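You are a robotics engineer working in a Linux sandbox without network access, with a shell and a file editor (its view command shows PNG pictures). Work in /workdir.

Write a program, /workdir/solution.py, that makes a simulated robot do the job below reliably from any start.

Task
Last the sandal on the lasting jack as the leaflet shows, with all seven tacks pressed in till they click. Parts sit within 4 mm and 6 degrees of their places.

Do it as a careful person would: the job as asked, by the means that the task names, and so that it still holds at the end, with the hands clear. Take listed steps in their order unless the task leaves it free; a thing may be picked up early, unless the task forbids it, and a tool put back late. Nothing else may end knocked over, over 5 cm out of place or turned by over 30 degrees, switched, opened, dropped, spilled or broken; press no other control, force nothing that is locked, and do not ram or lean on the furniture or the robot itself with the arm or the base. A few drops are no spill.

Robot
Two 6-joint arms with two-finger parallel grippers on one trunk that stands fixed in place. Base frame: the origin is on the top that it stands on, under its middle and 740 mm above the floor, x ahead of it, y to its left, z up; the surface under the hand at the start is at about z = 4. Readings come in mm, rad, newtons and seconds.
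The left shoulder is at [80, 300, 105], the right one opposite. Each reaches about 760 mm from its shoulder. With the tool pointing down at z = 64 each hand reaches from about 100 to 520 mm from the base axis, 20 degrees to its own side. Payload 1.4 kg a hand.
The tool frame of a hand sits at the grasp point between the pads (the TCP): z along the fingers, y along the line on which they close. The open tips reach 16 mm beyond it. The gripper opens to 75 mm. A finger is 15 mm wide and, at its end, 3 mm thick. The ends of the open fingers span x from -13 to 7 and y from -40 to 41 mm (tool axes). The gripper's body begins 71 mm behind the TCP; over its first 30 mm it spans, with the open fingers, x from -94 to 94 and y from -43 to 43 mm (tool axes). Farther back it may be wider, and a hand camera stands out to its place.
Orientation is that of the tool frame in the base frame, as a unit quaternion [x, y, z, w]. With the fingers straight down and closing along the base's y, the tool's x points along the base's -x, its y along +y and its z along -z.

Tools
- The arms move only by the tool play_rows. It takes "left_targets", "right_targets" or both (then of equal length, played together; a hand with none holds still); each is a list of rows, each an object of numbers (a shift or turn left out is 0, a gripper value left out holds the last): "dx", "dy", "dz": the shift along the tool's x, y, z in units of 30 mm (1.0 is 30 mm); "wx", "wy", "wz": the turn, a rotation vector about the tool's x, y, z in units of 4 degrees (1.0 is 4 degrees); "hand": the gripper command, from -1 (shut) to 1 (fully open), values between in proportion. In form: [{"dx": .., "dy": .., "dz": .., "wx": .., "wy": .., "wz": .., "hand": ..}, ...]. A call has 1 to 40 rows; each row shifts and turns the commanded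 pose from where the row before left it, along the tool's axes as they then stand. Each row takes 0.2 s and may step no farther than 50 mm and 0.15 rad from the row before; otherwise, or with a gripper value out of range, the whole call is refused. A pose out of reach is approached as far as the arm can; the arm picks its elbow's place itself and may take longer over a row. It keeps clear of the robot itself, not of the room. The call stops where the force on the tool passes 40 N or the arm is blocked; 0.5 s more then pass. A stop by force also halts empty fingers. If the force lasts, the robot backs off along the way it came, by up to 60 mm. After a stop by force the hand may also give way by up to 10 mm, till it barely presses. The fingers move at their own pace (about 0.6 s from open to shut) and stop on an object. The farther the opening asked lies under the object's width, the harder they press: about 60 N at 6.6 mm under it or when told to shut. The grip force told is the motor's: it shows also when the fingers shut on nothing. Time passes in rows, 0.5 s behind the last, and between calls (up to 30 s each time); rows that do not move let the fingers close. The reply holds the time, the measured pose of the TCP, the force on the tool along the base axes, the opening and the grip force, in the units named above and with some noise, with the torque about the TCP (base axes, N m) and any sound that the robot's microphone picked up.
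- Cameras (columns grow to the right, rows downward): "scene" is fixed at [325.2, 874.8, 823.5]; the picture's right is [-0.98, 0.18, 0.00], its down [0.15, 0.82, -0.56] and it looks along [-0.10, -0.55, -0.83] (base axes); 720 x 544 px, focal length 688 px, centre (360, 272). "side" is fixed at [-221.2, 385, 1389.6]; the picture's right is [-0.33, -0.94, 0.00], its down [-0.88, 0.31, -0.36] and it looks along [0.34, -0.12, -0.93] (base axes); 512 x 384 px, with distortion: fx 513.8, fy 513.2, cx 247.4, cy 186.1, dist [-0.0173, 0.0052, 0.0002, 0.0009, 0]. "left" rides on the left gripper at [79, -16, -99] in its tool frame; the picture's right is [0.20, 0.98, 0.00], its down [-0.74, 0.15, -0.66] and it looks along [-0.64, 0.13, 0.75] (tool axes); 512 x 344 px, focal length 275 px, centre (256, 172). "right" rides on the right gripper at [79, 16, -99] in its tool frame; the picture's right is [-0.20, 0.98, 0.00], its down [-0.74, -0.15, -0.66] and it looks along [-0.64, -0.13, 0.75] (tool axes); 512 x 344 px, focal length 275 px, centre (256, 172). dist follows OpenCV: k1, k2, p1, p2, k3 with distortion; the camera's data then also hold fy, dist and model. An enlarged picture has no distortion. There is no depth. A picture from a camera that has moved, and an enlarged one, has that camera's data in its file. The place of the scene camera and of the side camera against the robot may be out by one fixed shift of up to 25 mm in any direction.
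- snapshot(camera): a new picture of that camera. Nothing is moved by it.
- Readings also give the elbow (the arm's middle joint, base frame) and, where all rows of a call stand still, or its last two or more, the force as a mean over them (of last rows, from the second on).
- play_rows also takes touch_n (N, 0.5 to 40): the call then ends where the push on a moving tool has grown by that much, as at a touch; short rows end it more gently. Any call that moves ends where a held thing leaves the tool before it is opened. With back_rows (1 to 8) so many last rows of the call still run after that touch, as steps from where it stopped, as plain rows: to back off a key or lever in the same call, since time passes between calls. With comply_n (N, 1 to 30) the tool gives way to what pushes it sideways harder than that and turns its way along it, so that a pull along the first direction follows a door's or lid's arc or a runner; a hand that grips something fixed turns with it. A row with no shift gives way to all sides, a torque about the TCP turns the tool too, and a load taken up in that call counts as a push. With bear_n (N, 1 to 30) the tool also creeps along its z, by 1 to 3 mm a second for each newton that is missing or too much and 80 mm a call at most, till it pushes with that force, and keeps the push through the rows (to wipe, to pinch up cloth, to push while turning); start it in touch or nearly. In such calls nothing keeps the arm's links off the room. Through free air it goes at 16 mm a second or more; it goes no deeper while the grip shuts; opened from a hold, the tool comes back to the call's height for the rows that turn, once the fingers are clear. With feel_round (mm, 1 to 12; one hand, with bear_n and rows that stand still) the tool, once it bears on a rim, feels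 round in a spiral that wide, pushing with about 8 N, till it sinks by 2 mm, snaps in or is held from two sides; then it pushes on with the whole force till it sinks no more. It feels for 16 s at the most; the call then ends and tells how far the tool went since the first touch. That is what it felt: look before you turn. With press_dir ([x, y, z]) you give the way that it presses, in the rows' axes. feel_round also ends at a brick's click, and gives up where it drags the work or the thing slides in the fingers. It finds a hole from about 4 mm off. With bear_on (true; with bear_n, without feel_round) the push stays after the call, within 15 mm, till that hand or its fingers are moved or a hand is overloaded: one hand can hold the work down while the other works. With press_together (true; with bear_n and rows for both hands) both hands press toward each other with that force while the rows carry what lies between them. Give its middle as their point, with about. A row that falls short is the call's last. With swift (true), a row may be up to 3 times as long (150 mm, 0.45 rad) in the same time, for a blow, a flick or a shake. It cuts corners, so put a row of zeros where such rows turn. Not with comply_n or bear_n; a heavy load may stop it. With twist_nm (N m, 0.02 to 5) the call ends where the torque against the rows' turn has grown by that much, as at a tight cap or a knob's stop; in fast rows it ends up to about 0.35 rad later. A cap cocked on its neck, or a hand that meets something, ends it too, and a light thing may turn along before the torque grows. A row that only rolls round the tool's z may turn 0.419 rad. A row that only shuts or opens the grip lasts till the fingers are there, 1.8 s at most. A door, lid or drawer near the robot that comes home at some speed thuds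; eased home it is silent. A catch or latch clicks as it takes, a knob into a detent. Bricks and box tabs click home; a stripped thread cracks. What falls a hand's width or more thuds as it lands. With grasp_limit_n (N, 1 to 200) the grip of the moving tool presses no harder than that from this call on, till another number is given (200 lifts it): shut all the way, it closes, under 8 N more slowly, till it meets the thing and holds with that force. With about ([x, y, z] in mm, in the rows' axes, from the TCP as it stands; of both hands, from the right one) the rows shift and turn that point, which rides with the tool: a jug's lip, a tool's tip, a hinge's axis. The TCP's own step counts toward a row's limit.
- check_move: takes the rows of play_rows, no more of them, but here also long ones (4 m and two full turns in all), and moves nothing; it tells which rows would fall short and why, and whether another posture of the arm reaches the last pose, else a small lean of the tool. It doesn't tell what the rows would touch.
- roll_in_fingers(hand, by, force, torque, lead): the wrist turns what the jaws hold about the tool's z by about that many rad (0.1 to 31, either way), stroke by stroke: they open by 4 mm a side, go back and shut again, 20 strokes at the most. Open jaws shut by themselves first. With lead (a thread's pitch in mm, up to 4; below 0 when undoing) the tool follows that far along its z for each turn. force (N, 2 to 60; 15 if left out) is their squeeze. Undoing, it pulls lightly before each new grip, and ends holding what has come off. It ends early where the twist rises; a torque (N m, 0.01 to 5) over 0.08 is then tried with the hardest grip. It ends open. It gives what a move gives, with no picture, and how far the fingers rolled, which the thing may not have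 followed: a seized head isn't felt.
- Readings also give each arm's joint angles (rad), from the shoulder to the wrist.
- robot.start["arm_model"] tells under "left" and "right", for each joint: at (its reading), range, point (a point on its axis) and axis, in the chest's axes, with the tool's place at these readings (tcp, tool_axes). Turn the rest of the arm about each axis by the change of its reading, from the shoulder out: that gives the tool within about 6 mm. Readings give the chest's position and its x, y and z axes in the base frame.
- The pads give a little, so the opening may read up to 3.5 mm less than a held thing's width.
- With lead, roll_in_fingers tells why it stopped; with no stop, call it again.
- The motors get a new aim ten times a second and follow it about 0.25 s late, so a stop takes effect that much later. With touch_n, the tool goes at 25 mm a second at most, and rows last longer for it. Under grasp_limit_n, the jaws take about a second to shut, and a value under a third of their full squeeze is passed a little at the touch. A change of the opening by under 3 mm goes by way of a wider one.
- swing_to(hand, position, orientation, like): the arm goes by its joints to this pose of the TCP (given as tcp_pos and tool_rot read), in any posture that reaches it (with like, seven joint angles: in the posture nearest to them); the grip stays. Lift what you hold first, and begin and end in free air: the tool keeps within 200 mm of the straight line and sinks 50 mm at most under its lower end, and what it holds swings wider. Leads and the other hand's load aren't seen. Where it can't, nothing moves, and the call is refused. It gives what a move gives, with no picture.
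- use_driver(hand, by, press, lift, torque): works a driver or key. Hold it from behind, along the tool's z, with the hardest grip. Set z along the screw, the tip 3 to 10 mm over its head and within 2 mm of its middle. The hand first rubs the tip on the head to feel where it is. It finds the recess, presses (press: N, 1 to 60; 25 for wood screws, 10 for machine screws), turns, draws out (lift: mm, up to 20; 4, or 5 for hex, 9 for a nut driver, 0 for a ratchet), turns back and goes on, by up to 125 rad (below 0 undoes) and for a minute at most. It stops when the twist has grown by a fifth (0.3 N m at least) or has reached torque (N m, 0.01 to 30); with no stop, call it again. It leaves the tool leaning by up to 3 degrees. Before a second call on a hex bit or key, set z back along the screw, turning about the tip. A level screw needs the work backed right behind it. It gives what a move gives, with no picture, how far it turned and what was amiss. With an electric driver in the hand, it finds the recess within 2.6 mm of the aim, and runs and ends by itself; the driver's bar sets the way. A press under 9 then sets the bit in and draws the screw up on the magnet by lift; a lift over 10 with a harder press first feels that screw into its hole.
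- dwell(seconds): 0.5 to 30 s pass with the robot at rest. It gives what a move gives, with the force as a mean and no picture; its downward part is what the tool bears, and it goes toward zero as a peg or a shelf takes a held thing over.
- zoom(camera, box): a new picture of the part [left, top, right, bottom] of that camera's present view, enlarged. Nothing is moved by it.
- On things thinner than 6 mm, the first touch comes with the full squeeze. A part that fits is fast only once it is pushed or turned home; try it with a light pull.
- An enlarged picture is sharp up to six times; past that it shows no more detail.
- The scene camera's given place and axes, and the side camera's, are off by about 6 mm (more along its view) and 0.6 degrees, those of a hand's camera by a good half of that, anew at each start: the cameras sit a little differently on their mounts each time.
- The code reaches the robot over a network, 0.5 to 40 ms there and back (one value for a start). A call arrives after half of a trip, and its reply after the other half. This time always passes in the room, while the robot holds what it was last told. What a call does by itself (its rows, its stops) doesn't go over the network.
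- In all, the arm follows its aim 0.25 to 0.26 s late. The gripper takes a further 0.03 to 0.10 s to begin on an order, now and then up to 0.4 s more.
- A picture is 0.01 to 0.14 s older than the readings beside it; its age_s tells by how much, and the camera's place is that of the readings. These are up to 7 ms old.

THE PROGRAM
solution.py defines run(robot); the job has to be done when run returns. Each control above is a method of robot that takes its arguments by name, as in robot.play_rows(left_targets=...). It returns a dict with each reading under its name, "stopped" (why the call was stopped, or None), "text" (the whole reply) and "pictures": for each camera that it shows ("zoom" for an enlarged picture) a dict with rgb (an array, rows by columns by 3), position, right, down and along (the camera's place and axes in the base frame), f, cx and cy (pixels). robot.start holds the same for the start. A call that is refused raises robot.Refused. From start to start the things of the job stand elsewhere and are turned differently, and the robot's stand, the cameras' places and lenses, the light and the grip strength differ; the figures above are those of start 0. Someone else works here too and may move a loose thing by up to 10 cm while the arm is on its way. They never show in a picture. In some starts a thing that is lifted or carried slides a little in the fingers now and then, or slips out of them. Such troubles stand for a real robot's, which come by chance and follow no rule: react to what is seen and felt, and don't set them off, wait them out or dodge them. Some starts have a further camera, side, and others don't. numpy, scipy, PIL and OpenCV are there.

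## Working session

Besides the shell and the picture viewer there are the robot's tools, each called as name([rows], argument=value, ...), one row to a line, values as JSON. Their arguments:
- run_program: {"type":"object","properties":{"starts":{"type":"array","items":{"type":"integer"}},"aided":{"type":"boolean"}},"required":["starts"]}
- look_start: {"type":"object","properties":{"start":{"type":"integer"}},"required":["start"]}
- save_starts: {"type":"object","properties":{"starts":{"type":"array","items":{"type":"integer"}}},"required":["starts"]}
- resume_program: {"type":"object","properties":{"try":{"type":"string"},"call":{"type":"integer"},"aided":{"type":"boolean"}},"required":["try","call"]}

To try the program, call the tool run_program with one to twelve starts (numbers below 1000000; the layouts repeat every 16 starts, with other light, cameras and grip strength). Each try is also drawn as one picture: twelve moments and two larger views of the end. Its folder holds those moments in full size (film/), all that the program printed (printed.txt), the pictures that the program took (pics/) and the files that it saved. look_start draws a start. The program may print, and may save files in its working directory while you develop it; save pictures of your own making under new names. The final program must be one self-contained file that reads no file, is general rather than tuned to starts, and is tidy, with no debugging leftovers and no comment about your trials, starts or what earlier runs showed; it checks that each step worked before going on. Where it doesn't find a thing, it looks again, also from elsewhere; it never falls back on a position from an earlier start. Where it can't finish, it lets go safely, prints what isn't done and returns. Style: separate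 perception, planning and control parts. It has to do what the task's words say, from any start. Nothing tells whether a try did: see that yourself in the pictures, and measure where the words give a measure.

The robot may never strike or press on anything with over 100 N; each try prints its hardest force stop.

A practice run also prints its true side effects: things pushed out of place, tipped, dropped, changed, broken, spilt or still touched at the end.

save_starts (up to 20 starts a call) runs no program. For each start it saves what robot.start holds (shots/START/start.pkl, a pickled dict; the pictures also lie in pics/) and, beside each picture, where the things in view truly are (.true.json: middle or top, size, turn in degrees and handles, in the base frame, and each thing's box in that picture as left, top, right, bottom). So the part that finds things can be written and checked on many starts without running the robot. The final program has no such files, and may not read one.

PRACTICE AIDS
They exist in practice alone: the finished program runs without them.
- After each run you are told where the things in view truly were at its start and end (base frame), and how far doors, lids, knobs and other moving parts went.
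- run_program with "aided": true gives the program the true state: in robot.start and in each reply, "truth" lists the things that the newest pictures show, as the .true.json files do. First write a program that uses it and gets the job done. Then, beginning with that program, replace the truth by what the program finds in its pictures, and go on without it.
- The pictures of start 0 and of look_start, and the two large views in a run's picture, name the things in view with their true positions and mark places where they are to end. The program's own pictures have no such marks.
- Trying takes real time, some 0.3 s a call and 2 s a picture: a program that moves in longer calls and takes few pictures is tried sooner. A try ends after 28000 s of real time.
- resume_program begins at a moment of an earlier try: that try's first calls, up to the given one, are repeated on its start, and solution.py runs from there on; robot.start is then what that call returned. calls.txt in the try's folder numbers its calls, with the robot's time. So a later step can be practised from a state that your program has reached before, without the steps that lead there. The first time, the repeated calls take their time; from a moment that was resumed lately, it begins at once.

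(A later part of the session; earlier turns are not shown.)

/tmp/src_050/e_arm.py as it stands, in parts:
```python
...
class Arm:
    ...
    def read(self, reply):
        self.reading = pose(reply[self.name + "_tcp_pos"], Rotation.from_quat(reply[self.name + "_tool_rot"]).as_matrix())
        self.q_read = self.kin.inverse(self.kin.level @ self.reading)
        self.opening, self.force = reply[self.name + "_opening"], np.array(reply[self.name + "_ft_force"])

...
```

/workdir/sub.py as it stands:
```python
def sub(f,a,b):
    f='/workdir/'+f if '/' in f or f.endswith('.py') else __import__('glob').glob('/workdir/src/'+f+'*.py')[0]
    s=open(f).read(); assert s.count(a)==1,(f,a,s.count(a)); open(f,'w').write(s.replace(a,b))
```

```bash
cd /workdir && cat src/f_look.py; ls runs | tail -20; du -sh runs; df -h /workdir | tail -1
```

```text
# ======================================================================
# Control: moving the arms about, and looking for things
# ======================================================================

SURVEY = {"left": [(0.22, -0.25, 1.81, 1.37, 1.15, 0.24), (0.47, -0.21, 1.64, 1.14, 0.95, 1.48), (0.49, 0.06, 1.76, 0.82, 1.03, 1.55),
                   (0.69, 0.43, 1.12, 1.17, 0.94, 1.37), (0.82, 0.06, 1.45, 1.41, 1.42, 1.76), (0.91, 0.01, 1.64, 1.12, 2.12, -1.0),
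                   (0.89, -0.52, 2.07, 1.07, 2.08, -1.6), (1.01, 0.09, 1.66, 1.33, 2.24, -1.75)],
          "right": [(0.55, 0.39, 1.16, 1.36, 1.0, 0.4), (0.56, -0.44, 1.81, 1.34, 1.18, 0.81), (0.27, -0.41, 2.15, 0.96, 0.96, 1.76),
                    (0.18, 0.01, 1.53, 1.36, 0.84, 1.66), (0.79, 0.53, 1.02, 1.45, 0.97, 1.18), (1.02, -0.07, 1.84, 1.42, 2.29, -0.94),
                    (0.97, 0.3, 1.35, 0.98, 2.23, -1.72), (1.03, -0.41, 1.74, 1.31, 2.1, -1.69)]}


class Lookout:
    """Moves the arms through free air and keeps the scene up to date."""

    def __init__(self, robot):
        self.robot = robot
        self.arms = [Arm(robot, "left"), Arm(robot, "right")]
        self.arms[0].partner, self.arms[1].partner = self.arms[::-1]
        self.scene = Scene(self.arms)
        self.views = []     # the pictures of the bench taken since anything on it was last moved
        self.sought = 0     # how many of the lost things have been searched for

    def make_way(self, arm):
        if not arm.partner.parked and not arm.partner.held:
            self.park(arm.partner)

    def go(self, arm, q, opening=None):
        if q is not PARK:
            self.make_way(arm)
        if arm.margin(q) < 0:
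            raise Trouble(f"the {arm.name} arm cannot reach that far")
        other, load = arm.partner, apply(arm.in_hand, arm.held.part.sketch) if arm.held else None
        free = posture_room(arm, q[None], arm.opening, Obstacles(arm_clouds(other, other.q, other.opening)))[0] > -3
        route = free and plan_route(arm, q, max(arm.opening, opening or 0), self.scene.around(arm), load)
        if not route:
            arm.barred += [q] * (q is not PARK)
            raise Trouble(f"the {arm.name} arm finds no free route")
        arm.travel(route, opening)

    def reach(self, arm, tool, opening=None):
        self.go(arm, arm.kin.inverse(tool), opening)

    def park(self, arm):
        self.go(arm, PARK)
        arm.parked = True

    def survey(self):
        """Calibrates the arms on the bench, finds the jack, and levels the base frame by it."""
        for arm in self.arms:
            arm.travel([arm.q - [0, 0.27, 0, 0, 0, 0]])
        for turn in (0, 0.25, -0.25):
            for arm in self.arms:
                for q in SURVEY[arm.name]:
                    self.go(arm, np.array(q) + [turn, 0, 0, 0, 0, 0])
                    self.views.append(arm.look())
                arm.learn_camera([view for view in self.views if view.calibration is arm.calibration])
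            support = calibrate(self.views)
            jack = find_jack(self.views)
            say("calibration", support, "jack", jack.merit, jack.pose[:3, 3])  #D
            if np.median(support) > 40 and jack.merit > 0.5:
                break
        else:
            raise Trouble("the lasting jack is not to be seen")
        self.scene.jack = pose(jack.pose[:3, 3] * [1, 1, 0], rot(Z * math.atan2(jack.pose[1, 0], jack.pose[0, 0])))
        for arm in self.arms:
            arm.level(self.scene.jack @ inv(jack.pose))
        for view in self.views:
            view.update()

    def peek(self, middle, radius, earlier=(), zoom=False):
        """A picture of a place from a free hand, from another side than the earlier ones."""
        plan = plan_view(self.scene, [arm for arm in self.arms if not arm.held], middle, radius, earlier)
        if plan is None:
            return []
        if not plan[0].partner.parked:
            self.park(plan[0].partner)
        self.go(*plan, OPEN)
        self.views.append(plan[0].look(middle[None] if zoom else None, 1.5 * radius + 12))
        return self.views[-1:]

    def cover(self, hunting=False, visited=None, most=8):
        """Takes pictures of the parts of the bench that the present ones show least."""
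        visited = [] if visited is None else visited
        for _ in range(most):
            place, lack = blind_spot(self.views, self.scene.jack, self.scene.footprints(), visited, hunting)
            say("  blind spot", place.round(), round(lack, 2))  #D
            if lack < 0.3 and not hunting:
                break
            self.peek(place, 70, best_views(self.views, place, 30, 2))
            visited.append(place)

    def view_closely(self, middle, radius):
        """Enlarged pictures of a place from two sides."""
        views = self.peek(middle, radius, zoom=True)
        views += self.peek(middle, radius, views, zoom=True)
        if not views:
            raise Trouble("no hand is free to look")
        return views

    def examine(self, part, middle, expected=(), without=()):
        """The best fit of a part near a place."""
        views = self.view_closely(middle, part.radius)
        blockers = self.scene.hiding([t for t in self.scene.lying(without) if t.part is not TACK], part)
        fit = Search(part, middle, views, [(LEAFLET, self.scene.jack)], blockers).best(expected)
        say("  examined", part.name, middle.round(), part.middle(fit.pose).round(), round(fit.support, 2), round(fit.merit, 2))  #D
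        return fit

    def view_sandal(self):
        return self.view_closely(apply(self.scene.thing(LAST).pose, LAST.centre * [1, 1, 0]), 75)

    def take_stock(self, part, rejected, **where):
        """Adds to the scene what the present pictures show of a kind of part; doubtful ones get a closer look."""
        for fit in self.scene.find(part, self.views, self.scene.missing(part), rejected, **where):
            middle = part.middle(fit.pose)
            if 0.42 < fit.merit < SURE:
                fit = self.examine(part, middle, [fit.pose])
            if fit.merit > 0.68 and not self.scene.has(part, fit.pose):
                self.scene.things.append(Thing(part, fit.pose))
            else:
                rejected.append(middle)

    def find_missing(self, needed, rounds=6):
        """Looks for all that is not in the scene, till at least the needed kind of part is at hand."""
        rejected, visited, self.sought = collections.defaultdict(list), [], len(self.scene.lost)
        self.cover(most=12)
        for attempt in range(rounds):
            for part in (LAST, INSOLE_PART, HEEL, BAND, VAMP, SHANK_PART, TACK):
                if self.scene.missing(part) > 0:
                    self.take_stock(part, rejected[part], everywhere=attempt % 3 == 2)
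                if self.scene.missing(part) > 0 and attempt % 3 == 1 and any(t.placed for t in self.scene.things):
                    self.view_sandal()
                    self.take_stock(part, rejected[part], on_sole=True)
            at_hand = any(t.part is needed and not t.placed for t in self.scene.things)
            if at_hand and (attempt >= 2 or not any(self.scene.missing(part) > 0 for part in PARTS)):
                return
            self.cover(True, visited, 2)
        raise Trouble(f"no {needed.name} is to be seen")
047_start43
047_start44
047_start45
047_start46
049_start32
049_start33
049_start34
049_start35
049_start36
049_start38
049_start44
049_start45
050_start53
050_start55
050_start56
050_start57
050_start58
050_start59
050_start62
050_start63
2.7G	runs
/dev/vda        252G  4.2G   77G   6% /
```

```bash
cd /workdir && grep -n "STEP\|TROUBLE\|pressed\|tab offset\|verdict" runs/050_start62/log.txt | sed -n 1,200p | cut -c1-150 | awk '/STEP band/ {f=1} f' | head -90
```

```text
(no output)
```

```bash
cd /workdir && grep "STEP\|TROUBLE\|pressed\|tab offset\|verdict\|pushed" runs/050_start62/log.txt | cut -c1-130 | sed -n 10,130p
```

```text
 239  490s cpu 98| STEP vamp strap None 0
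 239  490s cpu 98|   verdict [239.7  63.9]
 290  556s cpu104|   verdict [55.4  1.5]
 290  556s cpu104| STEP vamp strap None 1
 290  556s cpu104|   verdict [55.4  1.5]
 290  556s cpu104|   verdict [55.4  1.5]
 307  581s cpu106| TROUBLE the right arm was stopped: stopped in row 7 (right hand): the held thing left the tool; the commanded p
 312  590s cpu106| STEP vamp strap None 2
 312  590s cpu106|   verdict [29.1  3. ]
 312  590s cpu106|   verdict [29.1  3. ]
 339  623s cpu109|   verdict [0.8 0.6]
 339  623s cpu109| STEP vamp strap (140, -27) 0
 352  655s cpu114|   tab offset [-0.7  0.5  0. ]
 364  666s cpu114|   pressed 4 [-0.4 -0.6  5.7] 1.2 [ 2.1 -0.4  5.3] False
 365  667s cpu114|   pressed 6.5 [-1.  -0.6  3.6] 2.0 [0.6 0.  8.4] False
 366  668s cpu114|   pressed 9.5 [-1.6 -1.  -3. ] 2.8 [-0.8  0.2 11.5] True
 371  672s cpu115|   verdict [ 0.2 -0.5  0.1] True
 371  672s cpu115| STEP vamp strap (140, 27) 0
 388  708s cpu120|   tab offset [-0.5 -0.7  0. ]
 404  722s cpu122|   pressed 4 [0.3 0.5 6.7] 1.1 [-1.1 -2.6  4.2] False
 405  723s cpu122|   pressed 6.5 [0.  1.2 2.8] 2.1 [-1.5 -2.   6.7] False
 406  725s cpu122|   pressed 9.5 [-0.3  1.  -3.5] 2.8 [ 1.2 -0.1 12.1] True
 411  728s cpu122|   verdict [ 0.4 -1.7  0. ] True
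 411  728s cpu122| STEP toe band None 0
 411  728s cpu122|   verdict [114.8  53.7]
 440  767s cpu126|   verdict [27.9  1.4]
 440  767s cpu126| STEP toe band None 1
 440  767s cpu126|   verdict [27.9  1.4]
 440  767s cpu126|   verdict [27.9  1.4]
 501  823s cpu132|   verdict [1.8 0.7]
 501  823s cpu132| STEP toe band None 2
 501  823s cpu132|   verdict [1.8 0.7]
 501  823s cpu132|   verdict [1.8 0.7]
 508  840s cpu135| TROUBLE the toe band is not where it was
 512  849s cpu135| STEP toe band None 3
 512  849s cpu135|   verdict [1.5 0.5]
 512  849s cpu135|   verdict [1.5 0.5]
 512  849s cpu135|   verdict [1.5 0.5]
 512  849s cpu135| STEP toe band (185, -24) 0
 530  878s cpu140|   tab offset [-0.8 -1.1  0. ]
 548  893s cpu142|   pressed 4 [-0.7 -0.8  7.8] 2.0 [-0.6  0.3  4.9] False
 549  895s cpu142|   pressed 6.5 [ 0.3 -0.3  6.2] 3.6 [-1.   2.6  9.1] False
 567  912s cpu146|   pressed 4 [ 0.2 -0.4  7.6] 1.7 [-0.7 -0.4  4.4] False
 568  913s cpu146|   pressed 6.5 [-0.1 -0.6  5.9] 3.6 [0.5 2.  8.9] False
 596  938s cpu149|   pressed 4 [ 2.6 -0.3 10.3] 2.0 [-1.3  0.4  5.4] False
 597  939s cpu149|   pressed 6.5 [ 2.7 -0.   9. ] 3.4 [-1.7  0.6  9. ] False
 631  975s cpu159|   pressed 4 [ 0.3  2.1 12.1] 1.9 [-1.2  0.2  5.3] False
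 632  976s cpu159|   pressed 6.5 [ 0.5  3.  11.2] 3.0 [-2.3  2.6  7.4] False
 641  983s cpu160| TROUBLE the right arm may not go so near the robot
 657 1013s cpu164| STEP toe band None 4
 669 1041s cpu166|   verdict [3.2 0.4]
 669 1041s cpu166|   verdict [3.2 0.4]
 713 1085s cpu170|   verdict [0.7 0.6]
 713 1085s cpu170| STEP toe band (185, -24) 1
 737 1123s cpu176|   tab offset [-0.3 -1.1  0. ]
 752 1136s cpu177|   pressed 4 [1.5 0.5 8.9] 0.8 [-0.3 -0.1  3.9] False
 753 1138s cpu177|   pressed 6.5 [1.5 1.4 7.1] 1.7 [-1.4  0.5  8.7] False
 754 1139s cpu177|   pressed 9.5 [0.7 1.3 6.3] 2.4 [-0.5 -1.6 12.3] False
 768 1160s cpu182| TROUBLE the tack has not stayed where it was put
 773 1171s cpu183| STEP toe band (185, -24) 2
 813 1266s cpu201| STEP toe band (185, -24) 2
 830 1308s cpu206|   tab offset [-0.3 -0.9  0. ]
 837 1317s cpu207|   pressed 4 [ 0.   1.4 12.8] 1.1 [-0.2  0.   5.9] False
 838 1318s cpu207|   pressed 6.5 [-0.5  1.4 11.5] 1.7 [-0.7  0.2  8.5] False
 851 1332s cpu211| TROUBLE the right arm cannot reach that far
 866 1362s cpu214| STEP toe band None 5
 876 1381s cpu214|   verdict [5.7 0.8]
 876 1381s cpu214|   verdict [5.7 0.8]
 932 1436s cpu222|   verdict [1.5 1.7]
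 937 1445s cpu223| STEP toe band (185, -24) 3
 954 1482s cpu227|   tab offset [ 0.  -0.4  0. ]
 968 1494s cpu229|   pressed 4 [ 0.1 -1.1  7.6] 0.9 [-0.4 -0.6  2.5] False
 969 1495s cpu229|   pressed 6.5 [ 0.1 -1.6  3. ] 1.6 [-0.1 -1.   9. ] False
 970 1496s cpu229|   pressed 9.5 [ 0.5 -1.6 -1.2] 2.3 [-1.9 -1.7 12.5] True
 975 1500s cpu230|   verdict [-0.9 -1.8  1.4] True
 975 1500s cpu230| STEP toe band (185, -24) 4
 981 1516s cpu230|   pushed 4 [-1.1 -2.2 -3.3] [0.2 0.1 5.5] False
 982 1518s cpu230|   pushed 9 [-1.6 -3.3 -5.2] [ 0.8 -1.  11.4] False
 983 1519s cpu230|   pushed 15 [-2.3 -3.5 -6. ] [ 0.  -0.2 18.3] False
 984 1521s cpu230|   pushed 22 [ -3.8  -5.3 -11. ] [-1.2 -0.3 22.4] False
 989 1530s cpu231|   verdict [-0.3  0.   1.4] True
 989 1530s cpu231| STEP toe band (185, 24) 0
1024 1599s cpu243|   tab offset [-0.  -0.2  0. ]
1035 1611s cpu245|   pressed 4 [ 1.3 -1.4  9.2] 1.2 [-1.   1.5  5.1] False
1036 1613s cpu245|   pressed 6.5 [ 2.1 -1.3  5.1] 1.8 [1.4 1.5 7.1] False
1037 1614s cpu245|   pressed 9.5 [ 2.4 -1.5 -1.4] 2.3 [0.9 0.8 9.2] True
1042 1618s cpu246|   verdict [ 0.7 -0.1  0.4] True
1042 1618s cpu246| STEP heel piece None 0
1042 1618s cpu246|   verdict [152.3  57.1]
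1098 1693s cpu255|   verdict [1.  0.6]
1098 1693s cpu255| STEP heel piece (34, -16) 0
1133 1751s cpu263|   tab offset [0.5 1.3 0. ]
1157 1770s cpu265|   pressed 4 [-0.7  1.   8.5] 0.8 [ 1.8 -1.5  2.9] False
1158 1772s cpu265|   pressed 6.5 [-0.8  1.2  3.4] 1.5 [-1.3 -0.6  7.2] False
1159 1773s cpu265|   pressed 9.5 [-1.3  1.3  0.3] 2.1 [ 0.  -2.1  7.1] False
1164 1777s cpu266|   verdict [-0.   1.5  1.3] False
1164 1777s cpu266| STEP heel piece (34, -16) 1
1171 1791s cpu266|   pushed 4 [-0.6  0.6 -3.2] [ 0.  -0.3  6.4] True
1172 1793s cpu266|   verdict [0. 0. 0.] True
1172 1793s cpu266| STEP heel piece (34, 16) 0
1216 1851s cpu276|   tab offset [ 1.2 -0.1  0. ]
1237 1876s cpu284|   pressed 4 [ 0.7 -0.2  4.8] 2.0 [ 0.4 -0.1  4. ] False
1238 1877s cpu284|   pressed 6.5 [2.1 1.8 2.4] 3.4 [0.4 1.1 8.5] False
1239 1878s cpu284|   pressed 9.5 [ 1.9  0.2 -3.8] 4.2 [-1.  -1.1 10.3] True
1244 1882s cpu286|   verdict [-0.2  0.1  0. ] True
1244 1882s cpu286| STEP heel piece (210, 0) 0
1269 1947s cpu288| STEP heel piece (210, 0) 0
1297 1992s cpu297|   pressed 4 [1.3 0.8 5.3] 1.1 [-1.9  0.1  3.4] False
1298 1994s cpu297|   pressed 6.5 [2.  1.2 1.3] 1.8 [ 0.8 -0.5  6.9] False
1299 1995s cpu297|   pressed 9.5 [ 3.2  1.6 -2.1] 2.6 [-0.7 -0.5 11.9] True
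1304 1999s cpu299|   verdict [1.7 0.  1.2] True
```

```bash
cd /workdir && python - <<'E'
import re,glob
rows=[]
for f in sorted(glob.glob('runs/04[5-9]_*/log.txt')+glob.glob('runs/05*/log.txt')):
    L=open(f).read().splitlines()
    cur=None
    for i,l in enumerate(L):
        m=re.search(r'pressed ([\d.]+) \[(.*?)\] ([-\d.]+) \[(.*?)\] (\w+)',l)
        if 'STEP' in l: step=l.split('STEP')[1]
        if m:
            F=float(m[1]); z=[float(v) for v in m[2].split()]; b=float(m[3]); sn=m[5]=='True'
            if F==4: cur=dict(run=f[5:16],step=step,p=[]); rows.append(cur)
            cur['p'].append((F,z[2],b,sn,(z[0]**2+z[1]**2)**.5))
        elif cur is not None and ('verdict' in l or 'TROUBLE' in l) and 'out' not in cur:
            cur['out']=l.split('|')[1].strip()[:40]
R=[r for r in rows if len(r['p'])>=2]
R.sort(key=lambda r:r['p'][1][1]+r['p'][1][2])
print(len(rows),len(R))
for r in R:
    s=r['p'][1][1]+r['p'][1][2]
    if s>6.6: print(r['run'],r['step'][:26].ljust(26),' | '.join('%.1f+%.1f%s'%(p[1],p[2],'*' if p[3] else '') for p in r['p']),'  ',r.get('out','') if len(r['p'])==3 else '')
E
```

```text
118 118
049_start45  toe band (185, 24) 0      6.3+1.8 | 3.4+3.3 | -1.6+4.6*    verdict [ 0.  -0.6  1.2] True
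050_start56  heel piece (34, -16) 0    5.9+1.8 | 3.5+3.2 | 1.4+3.9    verdict [0.2 0.1 4.3] False
049_start35  vamp strap (140, -27) 1   5.2+2.4 | 2.0+4.8 | -4.9+6.1*    verdict [-0.3  0.3 -0.2] True
050_start62  toe band (185, 24) 0      9.2+1.2 | 5.1+1.8 | -1.4+2.3*    verdict [ 0.7 -0.1  0.4] True
049_start45  vamp strap (140, -27) 0   5.6+2.1 | 3.5+3.6 | -3.7+4.9*    verdict [0.  0.2 0. ] True
049_start38  toe band (185, -24) 1     5.6+2.8 | 3.0+4.5 | -4.0+5.9*    verdict [ 0.1 -1.4  0.1] True
049_start34  vamp strap (140, -27) 1   6.0+2.5 | 3.9+3.7 | -2.8+5.2*    verdict [0.3 0.4 0.1] True
049_start44  vamp strap (140, 27) 0    7.2+3.0 | 2.3+5.3 | -3.7+7.0*    verdict [ 0.1  0.9 -0.1] True
049_start34  heel piece (34, 16) 0     5.2+3.1 | 2.8+4.9 | -2.0+6.3    verdict [0.5 0.  4.2] False
049_start35  toe band (185, 24) 0      4.9+3.2 | 2.8+5.2 | 0.6+-0.1*    verdict [-12.   -1.7  -4.7] True
049_start38  vamp strap (140, -27) 2   5.4+2.7 | 3.0+5.1 | -4.1+6.1*    verdict [-0.8  1.1  0.2] True
049_start38  vamp strap (140, 27) 0    7.0+2.0 | 4.3+3.8 | -1.6+5.1*    verdict [ 3.2 -0.3  0.2] True
049_start34  vamp strap (140, 27) 1    6.3+3.7 | 2.2+5.9 | -2.5+7.6*    verdict [-0.1  0.4  0.5] True
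049_start45  toe band (185, -24) 0     5.8+2.8 | 3.5+4.8 | 1.4+6.5    verdict [-0.4 -0.1  4.7] False
049_start44  toe band (185, -24) 0     7.3+3.2 | 2.8+5.6 | -4.2+7.1*    verdict [ 0.   0.8 -0.1] True
049_start35  toe band (185, 24) 0      6.0+4.0 | 2.2+6.4    
049_start34  toe band (185, 24) 0      5.3+4.0 | 2.6+6.1    
049_start34  toe band (185, 24) 0      5.6+3.9 | 2.7+6.0    
050_start62  toe band (185, -24) 1     8.9+0.8 | 7.1+1.7 | 6.3+2.4    TROUBLE the tack has not stayed where it
049_start44  toe band (185, -24) 0     9.0+3.3 | 3.4+5.4    
049_start34  toe band (185, 24) 0      5.5+4.1 | 2.2+6.7    
049_start34  toe band (185, 24) 1      6.3+3.8 | 2.6+6.3    
049_start34  vamp strap (140, -27) 0   8.3+3.0 | 4.5+4.6    
049_start34  toe band (185, 24) 0      5.6+4.2 | 2.3+6.8    
049_start35  toe band (185, 24) 0      4.9+3.8 | 2.9+6.3    
049_start38  vamp strap (140, 27) 0    7.0+2.4 | 4.8+4.4    
049_start34  vamp strap (140, 27) 1    6.9+3.8 | 3.3+6.0    
049_start34  toe band (185, 24) 1      5.9+4.1 | 2.7+6.6    
049_start38  vamp strap (140, -27) 1   6.1+3.4 | 3.2+6.1    
049_start34  toe band (185, 24) 0      5.8+4.2 | 2.8+6.6    
049_start35  toe band (185, -24) 2     5.8+4.2 | 2.4+7.0    
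049_start34  toe band (185, 24) 1      6.3+4.0 | 2.9+6.6    
049_start35  toe band (185, -24) 2     5.7+4.1 | 2.7+6.8    
050_start62  toe band (185, -24) 0     7.6+1.7 | 5.9+3.6    
049_start38  vamp strap (140, -27) 1   6.2+3.6 | 3.3+6.3    
049_start38  vamp strap (140, -27) 1   6.8+3.7 | 3.2+6.4    
049_start38  vamp strap (140, -27) 1   5.6+3.6 | 3.2+6.4    
049_start35  toe band (185, -24) 0     5.9+3.9 | 3.1+6.7    
049_start35  toe band (185, -24) 2     6.7+3.8 | 3.3+6.5    
050_start62  toe band (185, -24) 0     7.8+2.0 | 6.2+3.6    
049_start35  toe band (185, -24) 0     6.0+4.1 | 3.1+6.8    
049_start35  toe band (185, -24) 2     5.6+4.1 | 3.1+6.8    
049_start35  toe band (185, -24) 0     6.7+3.7 | 3.8+6.2    
049_start35  toe band (185, -24) 2     5.9+4.1 | 3.3+6.7    
049_start35  toe band (185, -24) 0     5.7+4.3 | 3.1+7.0    
049_start35  toe band (185, -24) 0     5.9+4.5 | 3.2+7.1    
049_start34  vamp strap (140, 27) 1    6.7+3.9 | 4.1+6.3    
049_start35  toe band (185, -24) 0     10.5+4.8 | 4.1+6.6    
050_start59  vamp strap (140, -27) 0   11.4+1.2 | 10.1+2.1    
050_start62  toe band (185, -24) 0     10.3+2.0 | 9.0+3.4    
050_start62  toe band (185, -24) 2     12.8+1.1 | 11.5+1.7    
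050_start62  toe band (185, -24) 0     12.1+1.9 | 11.2+3.0    
049_start38  vamp strap (140, -27) 1   10.2+3.4 | 8.9+5.6    
049_start34  vamp strap (140, -27) 0   10.7+3.2 | 10.3+4.4    
049_start34  vamp strap (140, -27) 0   10.6+3.4 | 9.8+5.2    
049_start34  vamp strap (140, -27) 0   10.6+3.3 | 10.1+5.0    
049_start34  vamp strap (140, -27) 0   10.7+3.5 | 9.8+5.3    
049_start34  vamp strap (140, -27) 0   10.7+3.5 | 9.9+5.3    
049_start38  vamp strap (140, -27) 1   10.4+4.0 | 9.2+6.1    
049_start35  toe band (185, 24) 11     13.5+1.7 | 12.6+2.8    
049_start35  toe band (185, -24) 2     10.6+4.1 | 9.9+5.8    
049_start34  toe band (185, 24) 0      12.0+4.5 | 10.7+6.8    
049_start34  toe band (185, 24) 1      12.4+4.5 | 11.9+6.3    
```

```bash
cd /workdir && python - <<'E'
from sub import sub
sub('h_', "(9.5, np.inf)):", "(9.5, 6.8)):")
E
grep "STEP\|TROUBLE\|TEXT\|LAY\|ASIDE\|HAND\|PICK\|RAKE\|LOST\|refit\|touch\|shut\|in hand\|TRUE" runs/050_start58/log.txt | cut -c1-200 | sed -n 1,75p
```

```text
  36   58s cpu 18| STEP last None 0
  51  135s cpu 43| TRUE 
  51  135s cpu 43| STEP last None 0
  51  135s cpu 47| SET ASIDE vamp strap
  51  135s cpu 51| SET ASIDE tack
  52  160s cpu 63| PICK tack right width 2.6 open 26.6 cost 0.88+3.14 [-0.01  0.42 -0.91]
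  54  165s cpu 63|   refit tack 0.94 0.51 [ 0.7  2.8 -1.4] [-1.4 -0.8 -2.8] [ 0.  -1.2  0.1]
  56  170s cpu 67|   refit tack 0.94 0.83 [-0.2  0.3  0.4] [ 0.4  0.2 -0.3] [ 0.1 -0.2 -0. ]
  58  174s cpu 67|   shut tack 1.4 26.6 for 2.6 [1.1 0.4 2.1] [-0.2 -0.1 -0. ]
  60  176s cpu 67|   in hand tack 0.86 0.88 [ 0.9 -0.2  1. ] [-0. -0.  0.]
  60  176s cpu 67| LAY tack [170.76 -67.69   5.93]
  63  181s cpu 67|   touch 5.5 5.9 [ 0.  -1.7  0.4]
  64  182s cpu 67|   touch 7.5 6.1 [-0.7  0.3  3. ]
  68  186s cpu 67|   refit tack 0.97 1.0 [-1.7 -0.1 -1. ] [-1.   1.7  0.4] [ 0.1 -0.9  0.2]
  68  186s cpu 68| SET ASIDE tack
  68  186s cpu 72| PICK tack right width 2.6 open 26.6 cost 7.74+3.02 [ 0.01 -0.   -1.  ]
  70  195s cpu 72|   refit tack 0.96 1.0 [-0.3  1.8  2.4] [2.4 1.7 0.6] [ 0.1 -0.4 -0.4]
  72  198s cpu 73|   refit tack 0.93 2.0 [-0.2  0.6  0.1] [0.1 0.5 0.3] [ 0.2 -0.4 -0.7]
  75  202s cpu 73| TROUBLE the right hand is held up
  75  202s cpu 73| TRUE 
  76  204s cpu 73| STEP last None 0
  76  204s cpu 75| SET ASIDE vamp strap
  76  204s cpu 75| PICK vamp strap right width 2.2 open 26.2 cost 0.00+0.04 [ 0.4   0.04 -0.91]
  78  211s cpu 75|   refit vamp strap 0.92 0.96 [ 1.8  0.8 -1.7] [1.6 0.8 1.8] [-0.5  0.  -0.1]
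  80  213s cpu 75|   refit vamp strap 0.91 1.83 [-0.2  0.2  0.2] [-0.2  0.3 -0.2] [ 0.  -0.1 -0.1]
  82  216s cpu 75|   shut vamp strap 1.0 50.1 for 2.2 [1.3 0.7 1.6] [-0.4  0.1  0.1]
  84  218s cpu 76|   in hand vamp strap 0.88 0.79 [-0.7  0.   0.2] [-0.3  0.3  0.1]
  84  218s cpu 76| LAY vamp strap [489.95  51.51  12.  ]
  87  225s cpu 76|   touch 5.5 3.7 [ 0.3 -0.7  1.5]
  91  228s cpu 76|   refit vamp strap 0.94 0.91 [-1.3  0.  -0.3] [ 0.6  0.5 -1. ] [0.7 0.6 0.1]
  91  228s cpu 88| SET ASIDE tack
  91  228s cpu 90| PICK tack right width 2.6 open 14.6 cost 1.19+3.02 [ 0.02 -0.   -1.  ]
  93  248s cpu 90|   refit tack 0.96 1.0 [-0.2 -0.9 -0. ] [-0.  -0.9 -0. ] [-0.1  0.  -0.3]
  95  250s cpu 90|   refit tack 0.95 2.0 [ 0.4  0.6 -0.3] [-0.3  0.7 -0.3] [-0.  -0.  -0.5]
  97  252s cpu 90|   shut tack 1.3 49.6 for 2.6 [-0.2 -0.4  2.2] [0.3 0.  0.1]
  99  254s cpu 90|   in hand tack 0.8 0.77 [ 0.2 -0.1  1.2] [0. 0. 0.]
  99  254s cpu 90| LAY tack [109.59 -32.33   5.93]
 102  261s cpu 90|   touch 5.5 3.1 [ 0.7 -0.2  3.3]
 106  265s cpu 90|   refit tack 0.94 1.0 [-1.3 -0.4  0.5] [0.5 0.5 1.2] [ 0.3 -0.4  0.2]
 106  265s cpu106| SET ASIDE tack
 107  287s cpu108| PICK tack left width 11.9 open 35.9 cost 0.72+0.90 [-0.25 -0.21 -0.94]
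 109  291s cpu108|   refit tack 0.91 1.0 [ 0.8 -0.5  1.4] [1.4 0.9 0.2] [-0.9 -0.9 -0.5]
 111  293s cpu108|   refit tack 0.9 2.0 [ 1.  -0.3 -0.3] [-0.3  0.9  0.6] [-0.2 -0.5 -1.1]
 116  298s cpu108|   shut tack 10.2 50.0 for 11.9 [-0.5 -0.9 -0.7] [-0.   0.2  0.3]
 118  300s cpu108|   in hand tack 0.88 0.75 [ 0.2 -0.1  0.4] [ 0.  0. -0.]
 118  300s cpu108| LAY tack [513.21 273.98   5.93]
 121  310s cpu108|   touch 5.5 3.0 [-0.5 -0.7  2.6]
 125  314s cpu109|   refit tack 0.87 1.0 [ 1.5 -0.6 -0.5] [-0.5 -1.5  0.3] [-0.7 -0.4  0.1]
 125  314s cpu109| TRUE 
 125  314s cpu109| STEP last None 0
 125  314s cpu111| PICK last left width 51.4 open 75.0 cost 0.00+0.06 [ 0.14  0.04 -0.99]
 127  322s cpu111|   refit last 0.94 0.43 [-2.2 -0.6 -0.1] [ 1.8 -0.4 -0.5] [-0.2 -0.7  0.2]
 129  323s cpu111|   refit last 0.92 0.78 [ 0.3 -0.9 -0.2] [-0.1  1.3 -0.6] [-0.1 -0.2 -0.2]
 133  328s cpu111|   shut last 51.9 50.0 for 51.4 [0.2 0.4 1.7] [ 0.1  0.5 -0.7]
 135  330s cpu111|   in hand last 0.94 0.31 [-0.8  0.1 -0. ] [ 0.3 -0.1 -0.6]
 135  330s cpu112| LAY last [201.08 207.14 101.5 ]
 140  337s cpu112|   touch 5.5 3.2 [ 0.2  0.8 -0.1]
 145  340s cpu112|   refit last 0.96 0.45 [-2.8 -0.9  0.8] [ 1.8 -0.5  0.3] [-0.4 -0.8 -0.2]
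 146  340s cpu112| PICK last left width 52.1 open 75.0 cost 0.45+0.22 [-0.1  -0.08 -0.99]
 149  347s cpu112|   refit last 0.89 0.51 [ 2.2 -0.7 -0.3] [-0.7  1.   0.4] [0.4 0.5 0.4]
 152  349s cpu112|   refit last 0.78 1.25 [-0.1  0.3  1. ] [-0.4 -0.2  1.2] [-0.4  0.2  0.1]
 157  353s cpu112|   shut last 52.4 50.3 for 52.1 [-0.   0.4 -0.3] [-0.5 -0.1  0.3]
 159  355s cpu112|   in hand last 0.59 0.73 [-0.8 -0.1 -0.6] [-0.3 -0.  -0.2]
 183  385s cpu116| TRUE last(278 -28 103 -90/0)
 183  385s cpu116| STEP insole None 0
 183  385s cpu116| SET ASIDE shank
 184  392s cpu117| PICK shank right width 16.0 open 40.0 cost 0.06+0.12 [ 0.18  0.38 -0.91]
 186  397s cpu118|   refit shank 0.98 0.89 [1.3 0.5 0.3] [ 1.  -1.   0.3] [ 0.4 -0.1 -0. ]
 188  398s cpu118|   refit shank 0.98 1.89 [-0.  -0.2  0.5] [-0.2 -0.1  0.5] [ 0.1  0.  -0. ]
 191  402s cpu118|   touch 4.0 5.0 [-1.8  0.2  0. ]
 192  403s cpu118|   touch 6.0 5.7 [-1.1 -0.2 -0.5]
 193  404s cpu118|   touch 8.0 8.5 [ 0.7 -0.7  0.2]
 194  405s cpu118|   touch 10.0 10.5 [-1.3  0.2 -0.2]
 195  406s cpu118|   touch 12.0 11.8 [0.6 0.2 1.1]
 196  408s cpu118|   shut shank 0.0 26.9 for 16.0 [ 4.2 -0.6  7.4] [ 0.4 -0.3 -0.3]
```

```bash
cd /workdir && cat src/b2_grasps.py
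```

```text
# ======================================================================
# How each part can be held, how it can lie, and the way to its place
# ======================================================================

Grasp = collections.namedtuple("Grasp", "pose width approach touching cost")
TILTS = (-45, -30, -15, 0, 15, 30, 45)


def grasps_across(centre, closing, approach, width, reach, tilts=TILTS, cost=0.0, touching=False):
    """Grasps about one line of closing: the fingertips pass the centre by the reach, along the approach.

    Touching grasps are those whose fingertips come down on what the part lies on.
    """
    closing = unit(closing)
    approach = unit(approach - closing * np.dot(approach, closing))
    grasps = []
    for tilt, side in itertools.product(tilts, (1, -1)):
        R = frame_zy(centre, rot(closing * tilt * DEG) @ approach, side * closing)[:3, :3]
        middle = R @ [0.5, 0, min(10, FINGERTIP - reach / 2)]
        ahead = ((FINGER_CORNERS[:16] * [1, 0, 1] @ R.T - middle) @ approach).max()
        origin = np.array(centre) - middle + approach * (reach - ahead)
        grasps.append(Grasp(pose(origin, R), width, approach, touching, cost + 0.4 * (tilt / 45) ** 2))
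    return grasps


def last_grasps():
    grasps = []
    for x, cost in ((74, 0), (62, 0.2), (86, 0.4), (48, 0.8)):
        grasps += grasps_across((x, 0, 0), Y, -Z, 51.6, 26, (-60,) + TILTS + (60,), cost)
    for (x, depth, cost), side in itertools.product(((136, 42, 2), (146, 38, 2.5), (160, 33, 3.5)), (-1, 1)):
        grasps += grasps_across((x, 0, -depth / 2), Z, side * Y, depth, 5, cost=cost)
    return grasps


def insole_grasps():
    grasps = grasps_across((86, 0, 0), Y, -Z, 52.2, INSOLE, cost=2.0, touching=True)
    for x, cost in ((86, 0), (74, 0.4), (56, 1.0)):
        grasps += grasps_across((x, 0, 0), Y, -Z, 52.2, 6, cost=cost)
    return grasps


def shank_grasps():
    grasps = [g for x, cost in ((0, 0), (-12, 0.3), (12, 0.3), (-24, 1), (24, 1))
              for g in grasps_across((x, 0, 0), Y, -Z, 16, SHANK, (-40, -25, 0, 25, 40), cost, touching=True)]
    for x, roll in itertools.product((-10, 0, 10), (-22 * DEG, 22 * DEG)):      # for a shank that leans on one edge
        grasps += grasps_across((x, 0, 0), rot(X * roll) @ Y, -Z, 15.4, 4, (-30, 0, 30), 2.5, touching=True)
    return grasps + grasps_across((0, 0, 0), X, -Z, 64, SHANK, (-40, -20, 0, 20, 40), 2.2, touching=True)


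def tab_grasps(rims, reach, touching=False):
    """Grasps from above, across one tab from rim to rim."""
    width, middle = rims[1, 0, 0] - rims[0, 0, 0], rims[0, 0, 1] + 8
    return [g for side in (-1, 1) for g in grasps_across((0, side * middle, 0), X, -Z, width, reach, touching=touching)]


def strap_grasps(rims):
    width, grasps = rims[1, 0, 0] - rims[0, 0, 0], tab_grasps(rims, 6)
    for k in range(len(rims[0]) - 1):
        ends = rims[:, k:k + 2].mean(1)
        inward = unit(np.cross(rims[:, k + 1].mean(0) - rims[:, k].mean(0), ends[1] - ends[0]))
        inward *= np.sign(np.dot(inward, rims.mean((0, 1)) - ends[0]))
        tab = k in (0, len(rims[0]) - 2)
        if tab or k in (2, 4, 6, 8, 10):
            for near, far in (ends, ends[::-1]):
                grasps += grasps_across(near + inward * SHEET / 2, inward, far - near, SHEET, 11,
                                        (-55, -30, 0, 30, 55), 0.0 if tab or k == 6 else 0.4)
        if k in (2, 6, 10):
            grasps += grasps_across(ends.mean(0), X, inward, width, 8, (-30, 0, 30), 0.5)
    return grasps


def heel_grasps():
    sides = (((0, 0, 0), -Z, 15, 0), ((-9, 0, 0), -Z, 15, 0.2), ((-2, 0, -28.7), Z, 15, 0), ((0, 0, -12), X, 10, 0.5))
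    grasps = [g for centre, approach, reach, cost in sides for g in grasps_across(centre, Y, approach, 58, reach, cost=cost)]
    outline = [((3, 28.8, 0), Y), ((3, -28.8, 0), -Y), ((-30.5, 18, 0), unit(Y - X)), ((-30.5, -18, 0), unit(-Y - X)), ((-38, 0, 0), -X)]
    for edge, outward in outline:       # across the flange from above, and on the wall from its open side
        grasps += grasps_across(edge - 10 * outward, outward, -Z, 20.5, 9, (-48, -25, 0, 25, 48), 1.5)
        grasps += grasps_across(edge - outward - 28.7 * Z, outward, Z, 2, 11, (-48, -25, 0, 25, 48), 1.2)
    return grasps


def tack_grasps():
    """The fingertips stay just above the head's underside. A steep tool presses best, and a low camera sees the pin."""
    from_side = [g._replace(pose=shifted(g.pose, Z * (1.3 - apply(g.pose, FINGER_CORNERS[:8])[:, 2].min())),
                            cost=1.6 * (1 - abs(g.pose[2, 2]) / 0.77) + 0.8 * (g.pose[2, 0] > 0))
                 for g in grasps_across((0, 0, 9), Y, -X, 12, 4.2, (-50, -42, -34, -20, 0, 20, 34, 42, 50))]
    in_a_corner = [g for aside in (-3.5, 0, 3.5) for g in grasps_across((0, aside, -1), Z, -X, 26, 4.2, (-25, 0, 25), 2.5 + abs(aside) / 6)]
    in_a_corner += grasps_across((0, 0, -6), Y, Z, 2.8, 3.5, (-45, 0, 45), 2.5)
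    for height, width in ((13, 12), (1, 12), (-9, 2.8)):
        in_a_corner += grasps_across((0, 0, height), Y, -X, width, 4.2, (-25, 0, 25), 2.0 + (width < 12))
    return from_side + grasps_across((0, 0, 0), Y, Z, 12, 9.5, (-45, 0, 45), 0.5) + in_a_corner


def pushing_grasps():
    """The shut fingers just above the middle of a tack's head."""
    tilts = (-50, -35, -18, 0, 18, 35, 50)
    return [g._replace(pose=shifted(g.pose, -X * lowest_spot(g.pose)[0])) for g in grasps_across((0, 0, TACK_HEAD), Y, -Z, 0, -3, tilts)]


def lowest_spot(tool):
    """The middle of the fingertips' lowest part."""
    corners = apply(tool, FINGER_CORNERS[:12] * [1, 0, 1])
    return corners[corners[:, 2] < corners[:, 2].min() + 1].mean(0)


class Part:
    """A kind of part. Its rests are the poses in which it lies still with its middle over the origin."""

    def __init__(self, name, mesh, grasps, downs, turns=1):
        self.name, self.mesh, self.grasps = name, mesh, grasps
        self.turns = [pose(rotation=rot(Z * 2 * math.pi * k / turns)) for k in range(turns)]
        self.centre = (mesh.points.min(0) + mesh.points.max(0)) / 2
        self.radius = np.linalg.norm(mesh.points - self.centre, axis=1).max()
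        self.hull = ConvexHull(mesh.points)
        self.corners = mesh.points[self.hull.vertices]
        self.rests = [self.resting(down) for down in downs]

    def resting(self, down):
        faces = self.hull.equations[:, :3]
        down = faces[np.argmax(faces @ unit(down))]
        T = inv(frame_zy(self.centre, -down, Y if abs(down[1]) < 0.7 else Z))
        return shifted(T, -Z * apply(T, self.corners)[:, 2].min())

    def middle(self, T):
        return apply(T, self.centre)

    def cloud(self):
        return self.mesh.surface(np.clip(self.radius / 30, 1.6, 3.0))

    def tinted(self):
        """Some points of the surface that have the part's colour."""
        points = self.cloud[self.cloud[:, 2] > 0.5] if self.name == "tack" else self.cloud
        return points[np.random.default_rng(0).permutation(len(points))[:90]]

    def sketch(self):
        """Few points that stand for the part while it is carried."""
        return self.mesh.surface(np.clip(self.radius / 5, 5, 16))


LAST = Part("last", last_shape(), last_grasps(), [(0.384, 0, -0.923), (-0.085, 0.969, -0.231), (-0.085, -0.969, -0.231), Z])
INSOLE_PART = Part("insole", insole_shape(), insole_grasps(), [-Z])
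SHANK_PART = Part("shank", shank_shape(), shank_grasps(), [-Z], turns=2)
VAMP = Part("vamp strap", strap_shape(VAMP_RIMS, 27), strap_grasps(VAMP_RIMS), [(0.417, 0, -0.909), X, -X, Z])
BAND = Part("toe band", strap_shape(BAND_RIMS, 24), strap_grasps(BAND_RIMS), [(0.234, 0, -0.972), X, -X, Z])
HEEL = Part("heel piece", heel_shape(), heel_grasps(), [-Z, Z])
TACK = Part("tack", tack_shape(), tack_grasps(), [-X, Z], turns=16)
JACK_PART = Part("jack", JACK, [], [-Z])
PARTS, SLIDING = [LAST, INSOLE_PART, SHANK_PART, VAMP, BAND, HEEL, TACK], (VAMP, BAND, HEEL)

PLACES = {LAST: pose(), INSOLE_PART: pose([0, 0, INSOLE]), SHANK_PART: pose([86, 0, INSOLE + SHANK]),
          VAMP: pose([140, 0, TAB_TOP]), BAND: pose([185, 0, TAB_TOP]), HEEL: pose([34, 0, TAB_TOP])}
```

```bash
cd /workdir && grep "STEP\|TROUBLE\|TEXT\|LAY\|ASIDE\|HAND\|PICK\|RAKE\|LOST\|refit\|touch\|shut\|in hand\|TRUE\|examined" runs/050_start58/log.txt | cut -c1-170 | sed -n 76,135p; grep -n "def squeezed" -A22 src/*.py | cut -d- -f3- | cut -c1-170; grep -n "def plan_relay" -A42 src/d2*.py | cut -d- -f2- | cut -c1-170
```

```text
 195  406s cpu118|   touch 12.0 11.8 [0.6 0.2 1.1]
 196  408s cpu118|   shut shank 0.0 26.9 for 16.0 [ 4.2 -0.6  7.4] [ 0.4 -0.3 -0.3]
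 203  417s cpu119|   examined shank [ 421. -242.   16.] [ 412. -257.   12.] 0.9 0.79
 203  417s cpu119| TROUBLE the shank is not held as it should be
 203  417s cpu119| TRUE last(278 -28 103 -90/0)
 207  426s cpu120| STEP insole None 1
 207  426s cpu121| SET ASIDE shank
 207  426s cpu122| PICK shank right width 16.0 open 40.0 cost 0.15+0.00 [ 0.05  0.38 -0.92]
 209  434s cpu122|   refit shank 0.95 0.99 [ 0.   2.3 -1.1] [-1.4 -0.9 -1.9] [-0.1  1.1 -0. ]
 211  436s cpu122|   refit shank 0.93 1.98 [ 0.3 -0.3  0. ] [0.1 0.4 0.1] [-0.2  0.  -0. ]
 214  440s cpu122|   touch 4.0 4.1 [-0.2 -0.5  0.9]
 215  441s cpu122|   touch 6.0 5.7 [-0.6 -1.1  1.4]
 216  442s cpu122|   touch 8.0 8.1 [ 1.6 -0.8 -0.1]
 217  443s cpu122|   touch 10.0 10.2 [ 0.5 -1.2  1.9]
 218  444s cpu123|   touch 12.0 10.7 [-2.6  0.1  1.8]
 219  445s cpu123|   shut shank 15.0 22.2 for 16.0 [-0.   0.6 10.3] [ 0.2 -0.4 -0.3]
 221  447s cpu123|   in hand shank 0.45 0.84 [ 1.7 -0.7  0.4] [2.7 5.2 2.2]
 221  447s cpu123| LAY shank [373.61  20.45  16.86]
 224  453s cpu123|   touch 5.5 4.2 [-0.2  0.1  1. ]
 225  454s cpu123|   touch 7.5 7.4 [0.2 0.2 2.4]
 226  456s cpu123|   touch 9.5 7.4 [0.9 0.  2.9]
 230  459s cpu123|   refit shank 0.49 1.0 [-1.1  1.8 -9.1] [ 2.4  0.2 -9. ] [-0.9  1.4  1.3]
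 231  464s cpu123| PICK insole left width 53.3 open 75.0 cost 0.00+0.29 [ 0.05 -0.5  -0.86]
 233  469s cpu123|   refit insole 0.19 0.4 [-3.4  2.4  2.5] [ -2.2 -10.6   3.2] [0.6 0.3 3.7]
 237  477s cpu124|   examined insole [ 417. -133.   13.] [ 409. -134.   16.] 0.93 1.01
 237  477s cpu124| TROUBLE the insole is not where it was
 237  477s cpu124| TRUE last(278 -28 103 -90/0)
 241  482s cpu124| STEP insole None 2
 242  486s cpu125| PICK insole right width 52.2 open 75.0 cost 0.00+2.40 [-0.13  0.7  -0.7 ]
 244  491s cpu125|   refit insole 0.92 0.1 [-1.8  0.2 -2.2] [-0.5 -1.  -2.9] [-0.2 -0.4 -0.4]
 246  493s cpu125|   refit insole 0.91 0.33 [ 0.3  0.5 -1. ] [-0.5 -0.5 -0.4] [0.1 0.3 0.4]
 248  496s cpu125|   shut insole 53.1 24.9 for 52.2 [2.4 0.7 2.1] [ 0.2  0.  -0.2]
 250  498s cpu125|   in hand insole 0.79 0.27 [0.6 0.5 0.2] [-0.4  0.  -0.2]
 268  521s cpu129| TRUE last(278 -28 103 -90/0) inso(277 -28 137 -90/0)
 268  521s cpu129| STEP shank None 0
 269  527s cpu129| PICK shank left width 16.0 open 40.0 cost 0.04+0.32 [-0.06 -0.21 -0.98]
 271  532s cpu129|   refit shank 0.61 0.79 [-0.5 -0.9 -4.2] [-2.7  0.3 -3.3] [-0.9  9.1 -0. ]
 273  533s cpu129|   refit shank 0.47 1.78 [ 0.9 -1.2 -1.7] [-1.8 -0.7 -1.1] [-1.9  0.9 -0.2]
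 275  536s cpu129|   touch 4.0 1.6 [ 1.5 -2.2  1.8]
 276  538s cpu129|   shut shank 0.0 16.0 for 16.0 [ 0.5  2.2 -1.9] [-0.4 -0.5  0.4]
 283  550s cpu131|   examined shank [375.  21.   1.] [373.  18.   1.] 0.99 0.86
 283  550s cpu131| TROUBLE the shank is not held as it should be
 283  550s cpu131| TRUE last(278 -28 103 -90/0) inso(277 -28 137 -90/0)
 287  556s cpu131| STEP shank None 1
 287  556s cpu131| PICK shank left width 16.0 open 40.0 cost 0.06+0.42 [ 0.06 -0.42 -0.91]
 289  563s cpu131|   refit shank 0.08 0.82 [ 3.2 -1.2 -0.8] [-1.6 -2.9 -0.8] [-0.  -0.1  2.6]
 293  571s cpu133|   examined shank [373.  18.   1.] [375.  73.   2.] 0.94 0.73
 293  571s cpu133| TROUBLE the shank is not where it was
 293  571s cpu133| TRUE last(278 -28 103 -90/0) inso(277 -28 137 -90/0)
 297  576s cpu133| STEP shank None 2
 297  576s cpu134| PICK shank left width 16.0 open 40.0 cost 0.29+0.42 [ 0.14 -0.42 -0.9 ]
 299  583s cpu134|   refit shank 0.9 1.0 [ 2.3 -3.  -3.1] [ 3.3  1.6 -3.3] [-2.1  0.2  0.3]
 301  585s cpu135|   refit shank 0.89 2.0 [-0.2 -0.   1. ] [ 0.  -0.1  1. ] [-1.3  0.2  0. ]
 305  589s cpu135|   touch 4.0 0.9 [-0.6  1.8  3.4]
 306  591s cpu135|   shut shank 14.8 24.1 for 16.0 [-4.1  2.   1.4] [ 0.2 -0.2  0.6]
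 308  593s cpu135|   in hand shank 0.88 0.81 [3.5 0.  0.4] [0.2 0.4 0.8]
 333  616s cpu137| TRUE last(278 -28 103 -90/0) inso(277 -28 137 -90/0) shan(277 -1 140 -90/0)
 333  616s cpu137| STEP vamp strap None 0
 334  622s cpu139| PICK vamp strap left width 1.6 open 25.6 cost 0.20+0.19 [ 0.59 -0.16 -0.79]
 336  626s cpu139|   refit vamp strap 0.83 0.81 [1.3 0.6 0.1] [-0.4 -0.4  1.4] [ 0.1 -0.5  0.4]
src/c3_search.py:234:def squeezed(in_hand, planned):
    """Where shutting fingers leave a part: as planned, but for where it was in the plane of the pads."""
    change = in_hand @ inv(planned)
    return twist(np.r_[change[:3, 3] * [1, 0, 1], rotvec(change) * [0, 1, 0]]) @ planned


def find_jack(views):
    """The jack's fit, refined on all of the furniture around it."""
    block = Block(pose(), [60, -520, 8], [560, 520, 8], 4.0)
    places = blobs(JACK_PART, views, (), block, 3)
    best = max((Search(JACK_PART, place + 35 * Z, views).best() for place in places), key=lambda fit: fit.merit, default=Fit(pose()))
    loose = (20, 20, 20, 0.1, 0.1, 0.1)
    best.pose = fit_shape(BENCH, fit_shape(JACK, best.pose, views, 3, loose).pose, views, 3, loose, samples=600).pose
    return best


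def work_block(jack, top, cell):
    return Block(jack, np.r_[WORK_AREA[0], 2], np.r_[WORK_AREA[1], top], cell)


def find_parts(part, views, jack, known, count, ignored, rejected, on_sole=False):
    """Fits for so many parts of one kind on the bench or the sole, apart from the known (part, pose) pairs; the best first."""
    same = [other.middle(T) for other, T in known if other is part]
528:def plan_relay(scene, thing, holds, finals, drop=0.0):
    """Where to lay the thing down for a new hold: (cost, the first hold, the work of laying it down), or None.

    With no final holds given, any free place will do. The fingertips may meet the bench so much earlier than the thing.
    """
    part, spots = thing.part, free_spots(scene, thing)
    rests = [(rest, 0) for rest in (part.rests[:1] if part in (LAST, TACK) else part.rests[:3])]
    if not finals and part.radius < 60:
        rests.append((shifted(thing.pose, -np.r_[thing.middle[:2], thing.lowest]), 4))
    choices = [(pose(spot, rot(Z * yaw * DEG)) @ rest, cost + unsteady)
               for spot, cost in spots for rest, unsteady in rests for yaw in range(0, 360, 20)]
    later = scene if part is LAST or scene.thing(LAST).placed else scene.with_only(scene.things + finished_sandal(scene))
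    hard, soft = Obstacles(later.hard_clouds([thing]), -0.01), Obstacles(scene.soft_clouds([thing]), -1e4)
    if part.radius > 60:
        choices = [(T, cost) for T, cost in choices if not any(scrapes(part, lifted(T, [4]), near, 3.5) for near in (hard, soft))]
    if not choices:
        return None
    poses, extra = np.array([c[0] for c in choices]), np.array([c[1] for c in choices])
    first, second = costs_of(holds, poses, -0.01 - drop), costs_of(finals, poses) if finals else np.zeros((len(poses), 1))
    total, best = first.min(1) + second.min(1) + extra, None

    def cheapest(site, works, costs):
        for k in np.argsort(costs)[:4]:
            found = np.isfinite(costs[k]) and site.work(works[k].arm, works[k].grasp)
            if found:
                return works[k].cost + works[k].grasp.cost + found.cost, works[k], found
        return None

    for n in np.argsort(total)[:70]:
        if total[n] >= (best[0] - 0.8 if best else np.inf):
            break
        site = Site(part, [lifted(poses[n], (45, 25, 10, 0))], hard, soft, by_sight=part.radius < 60)
        again = cheapest(site, finals, second[n]) if finals else (0,)
        down = again and cheapest(site.eased(drop), holds, first[n])
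        if down and (not best or down[0] + again[0] + extra[n] < best[0]):
            best = down[0] + again[0] + extra[n], down[1], down[2]
    return best


def plan_laying_down(scene, arm):
    """The work of laying what a hand holds on any free place, or None."""
    plans = (plan_relay(scene, arm.held, [present_hold(arm)], None, drop) for drop in (0, 3.5, 8, 16))
    return next((plan[2] for plan in plans if plan), None)
```

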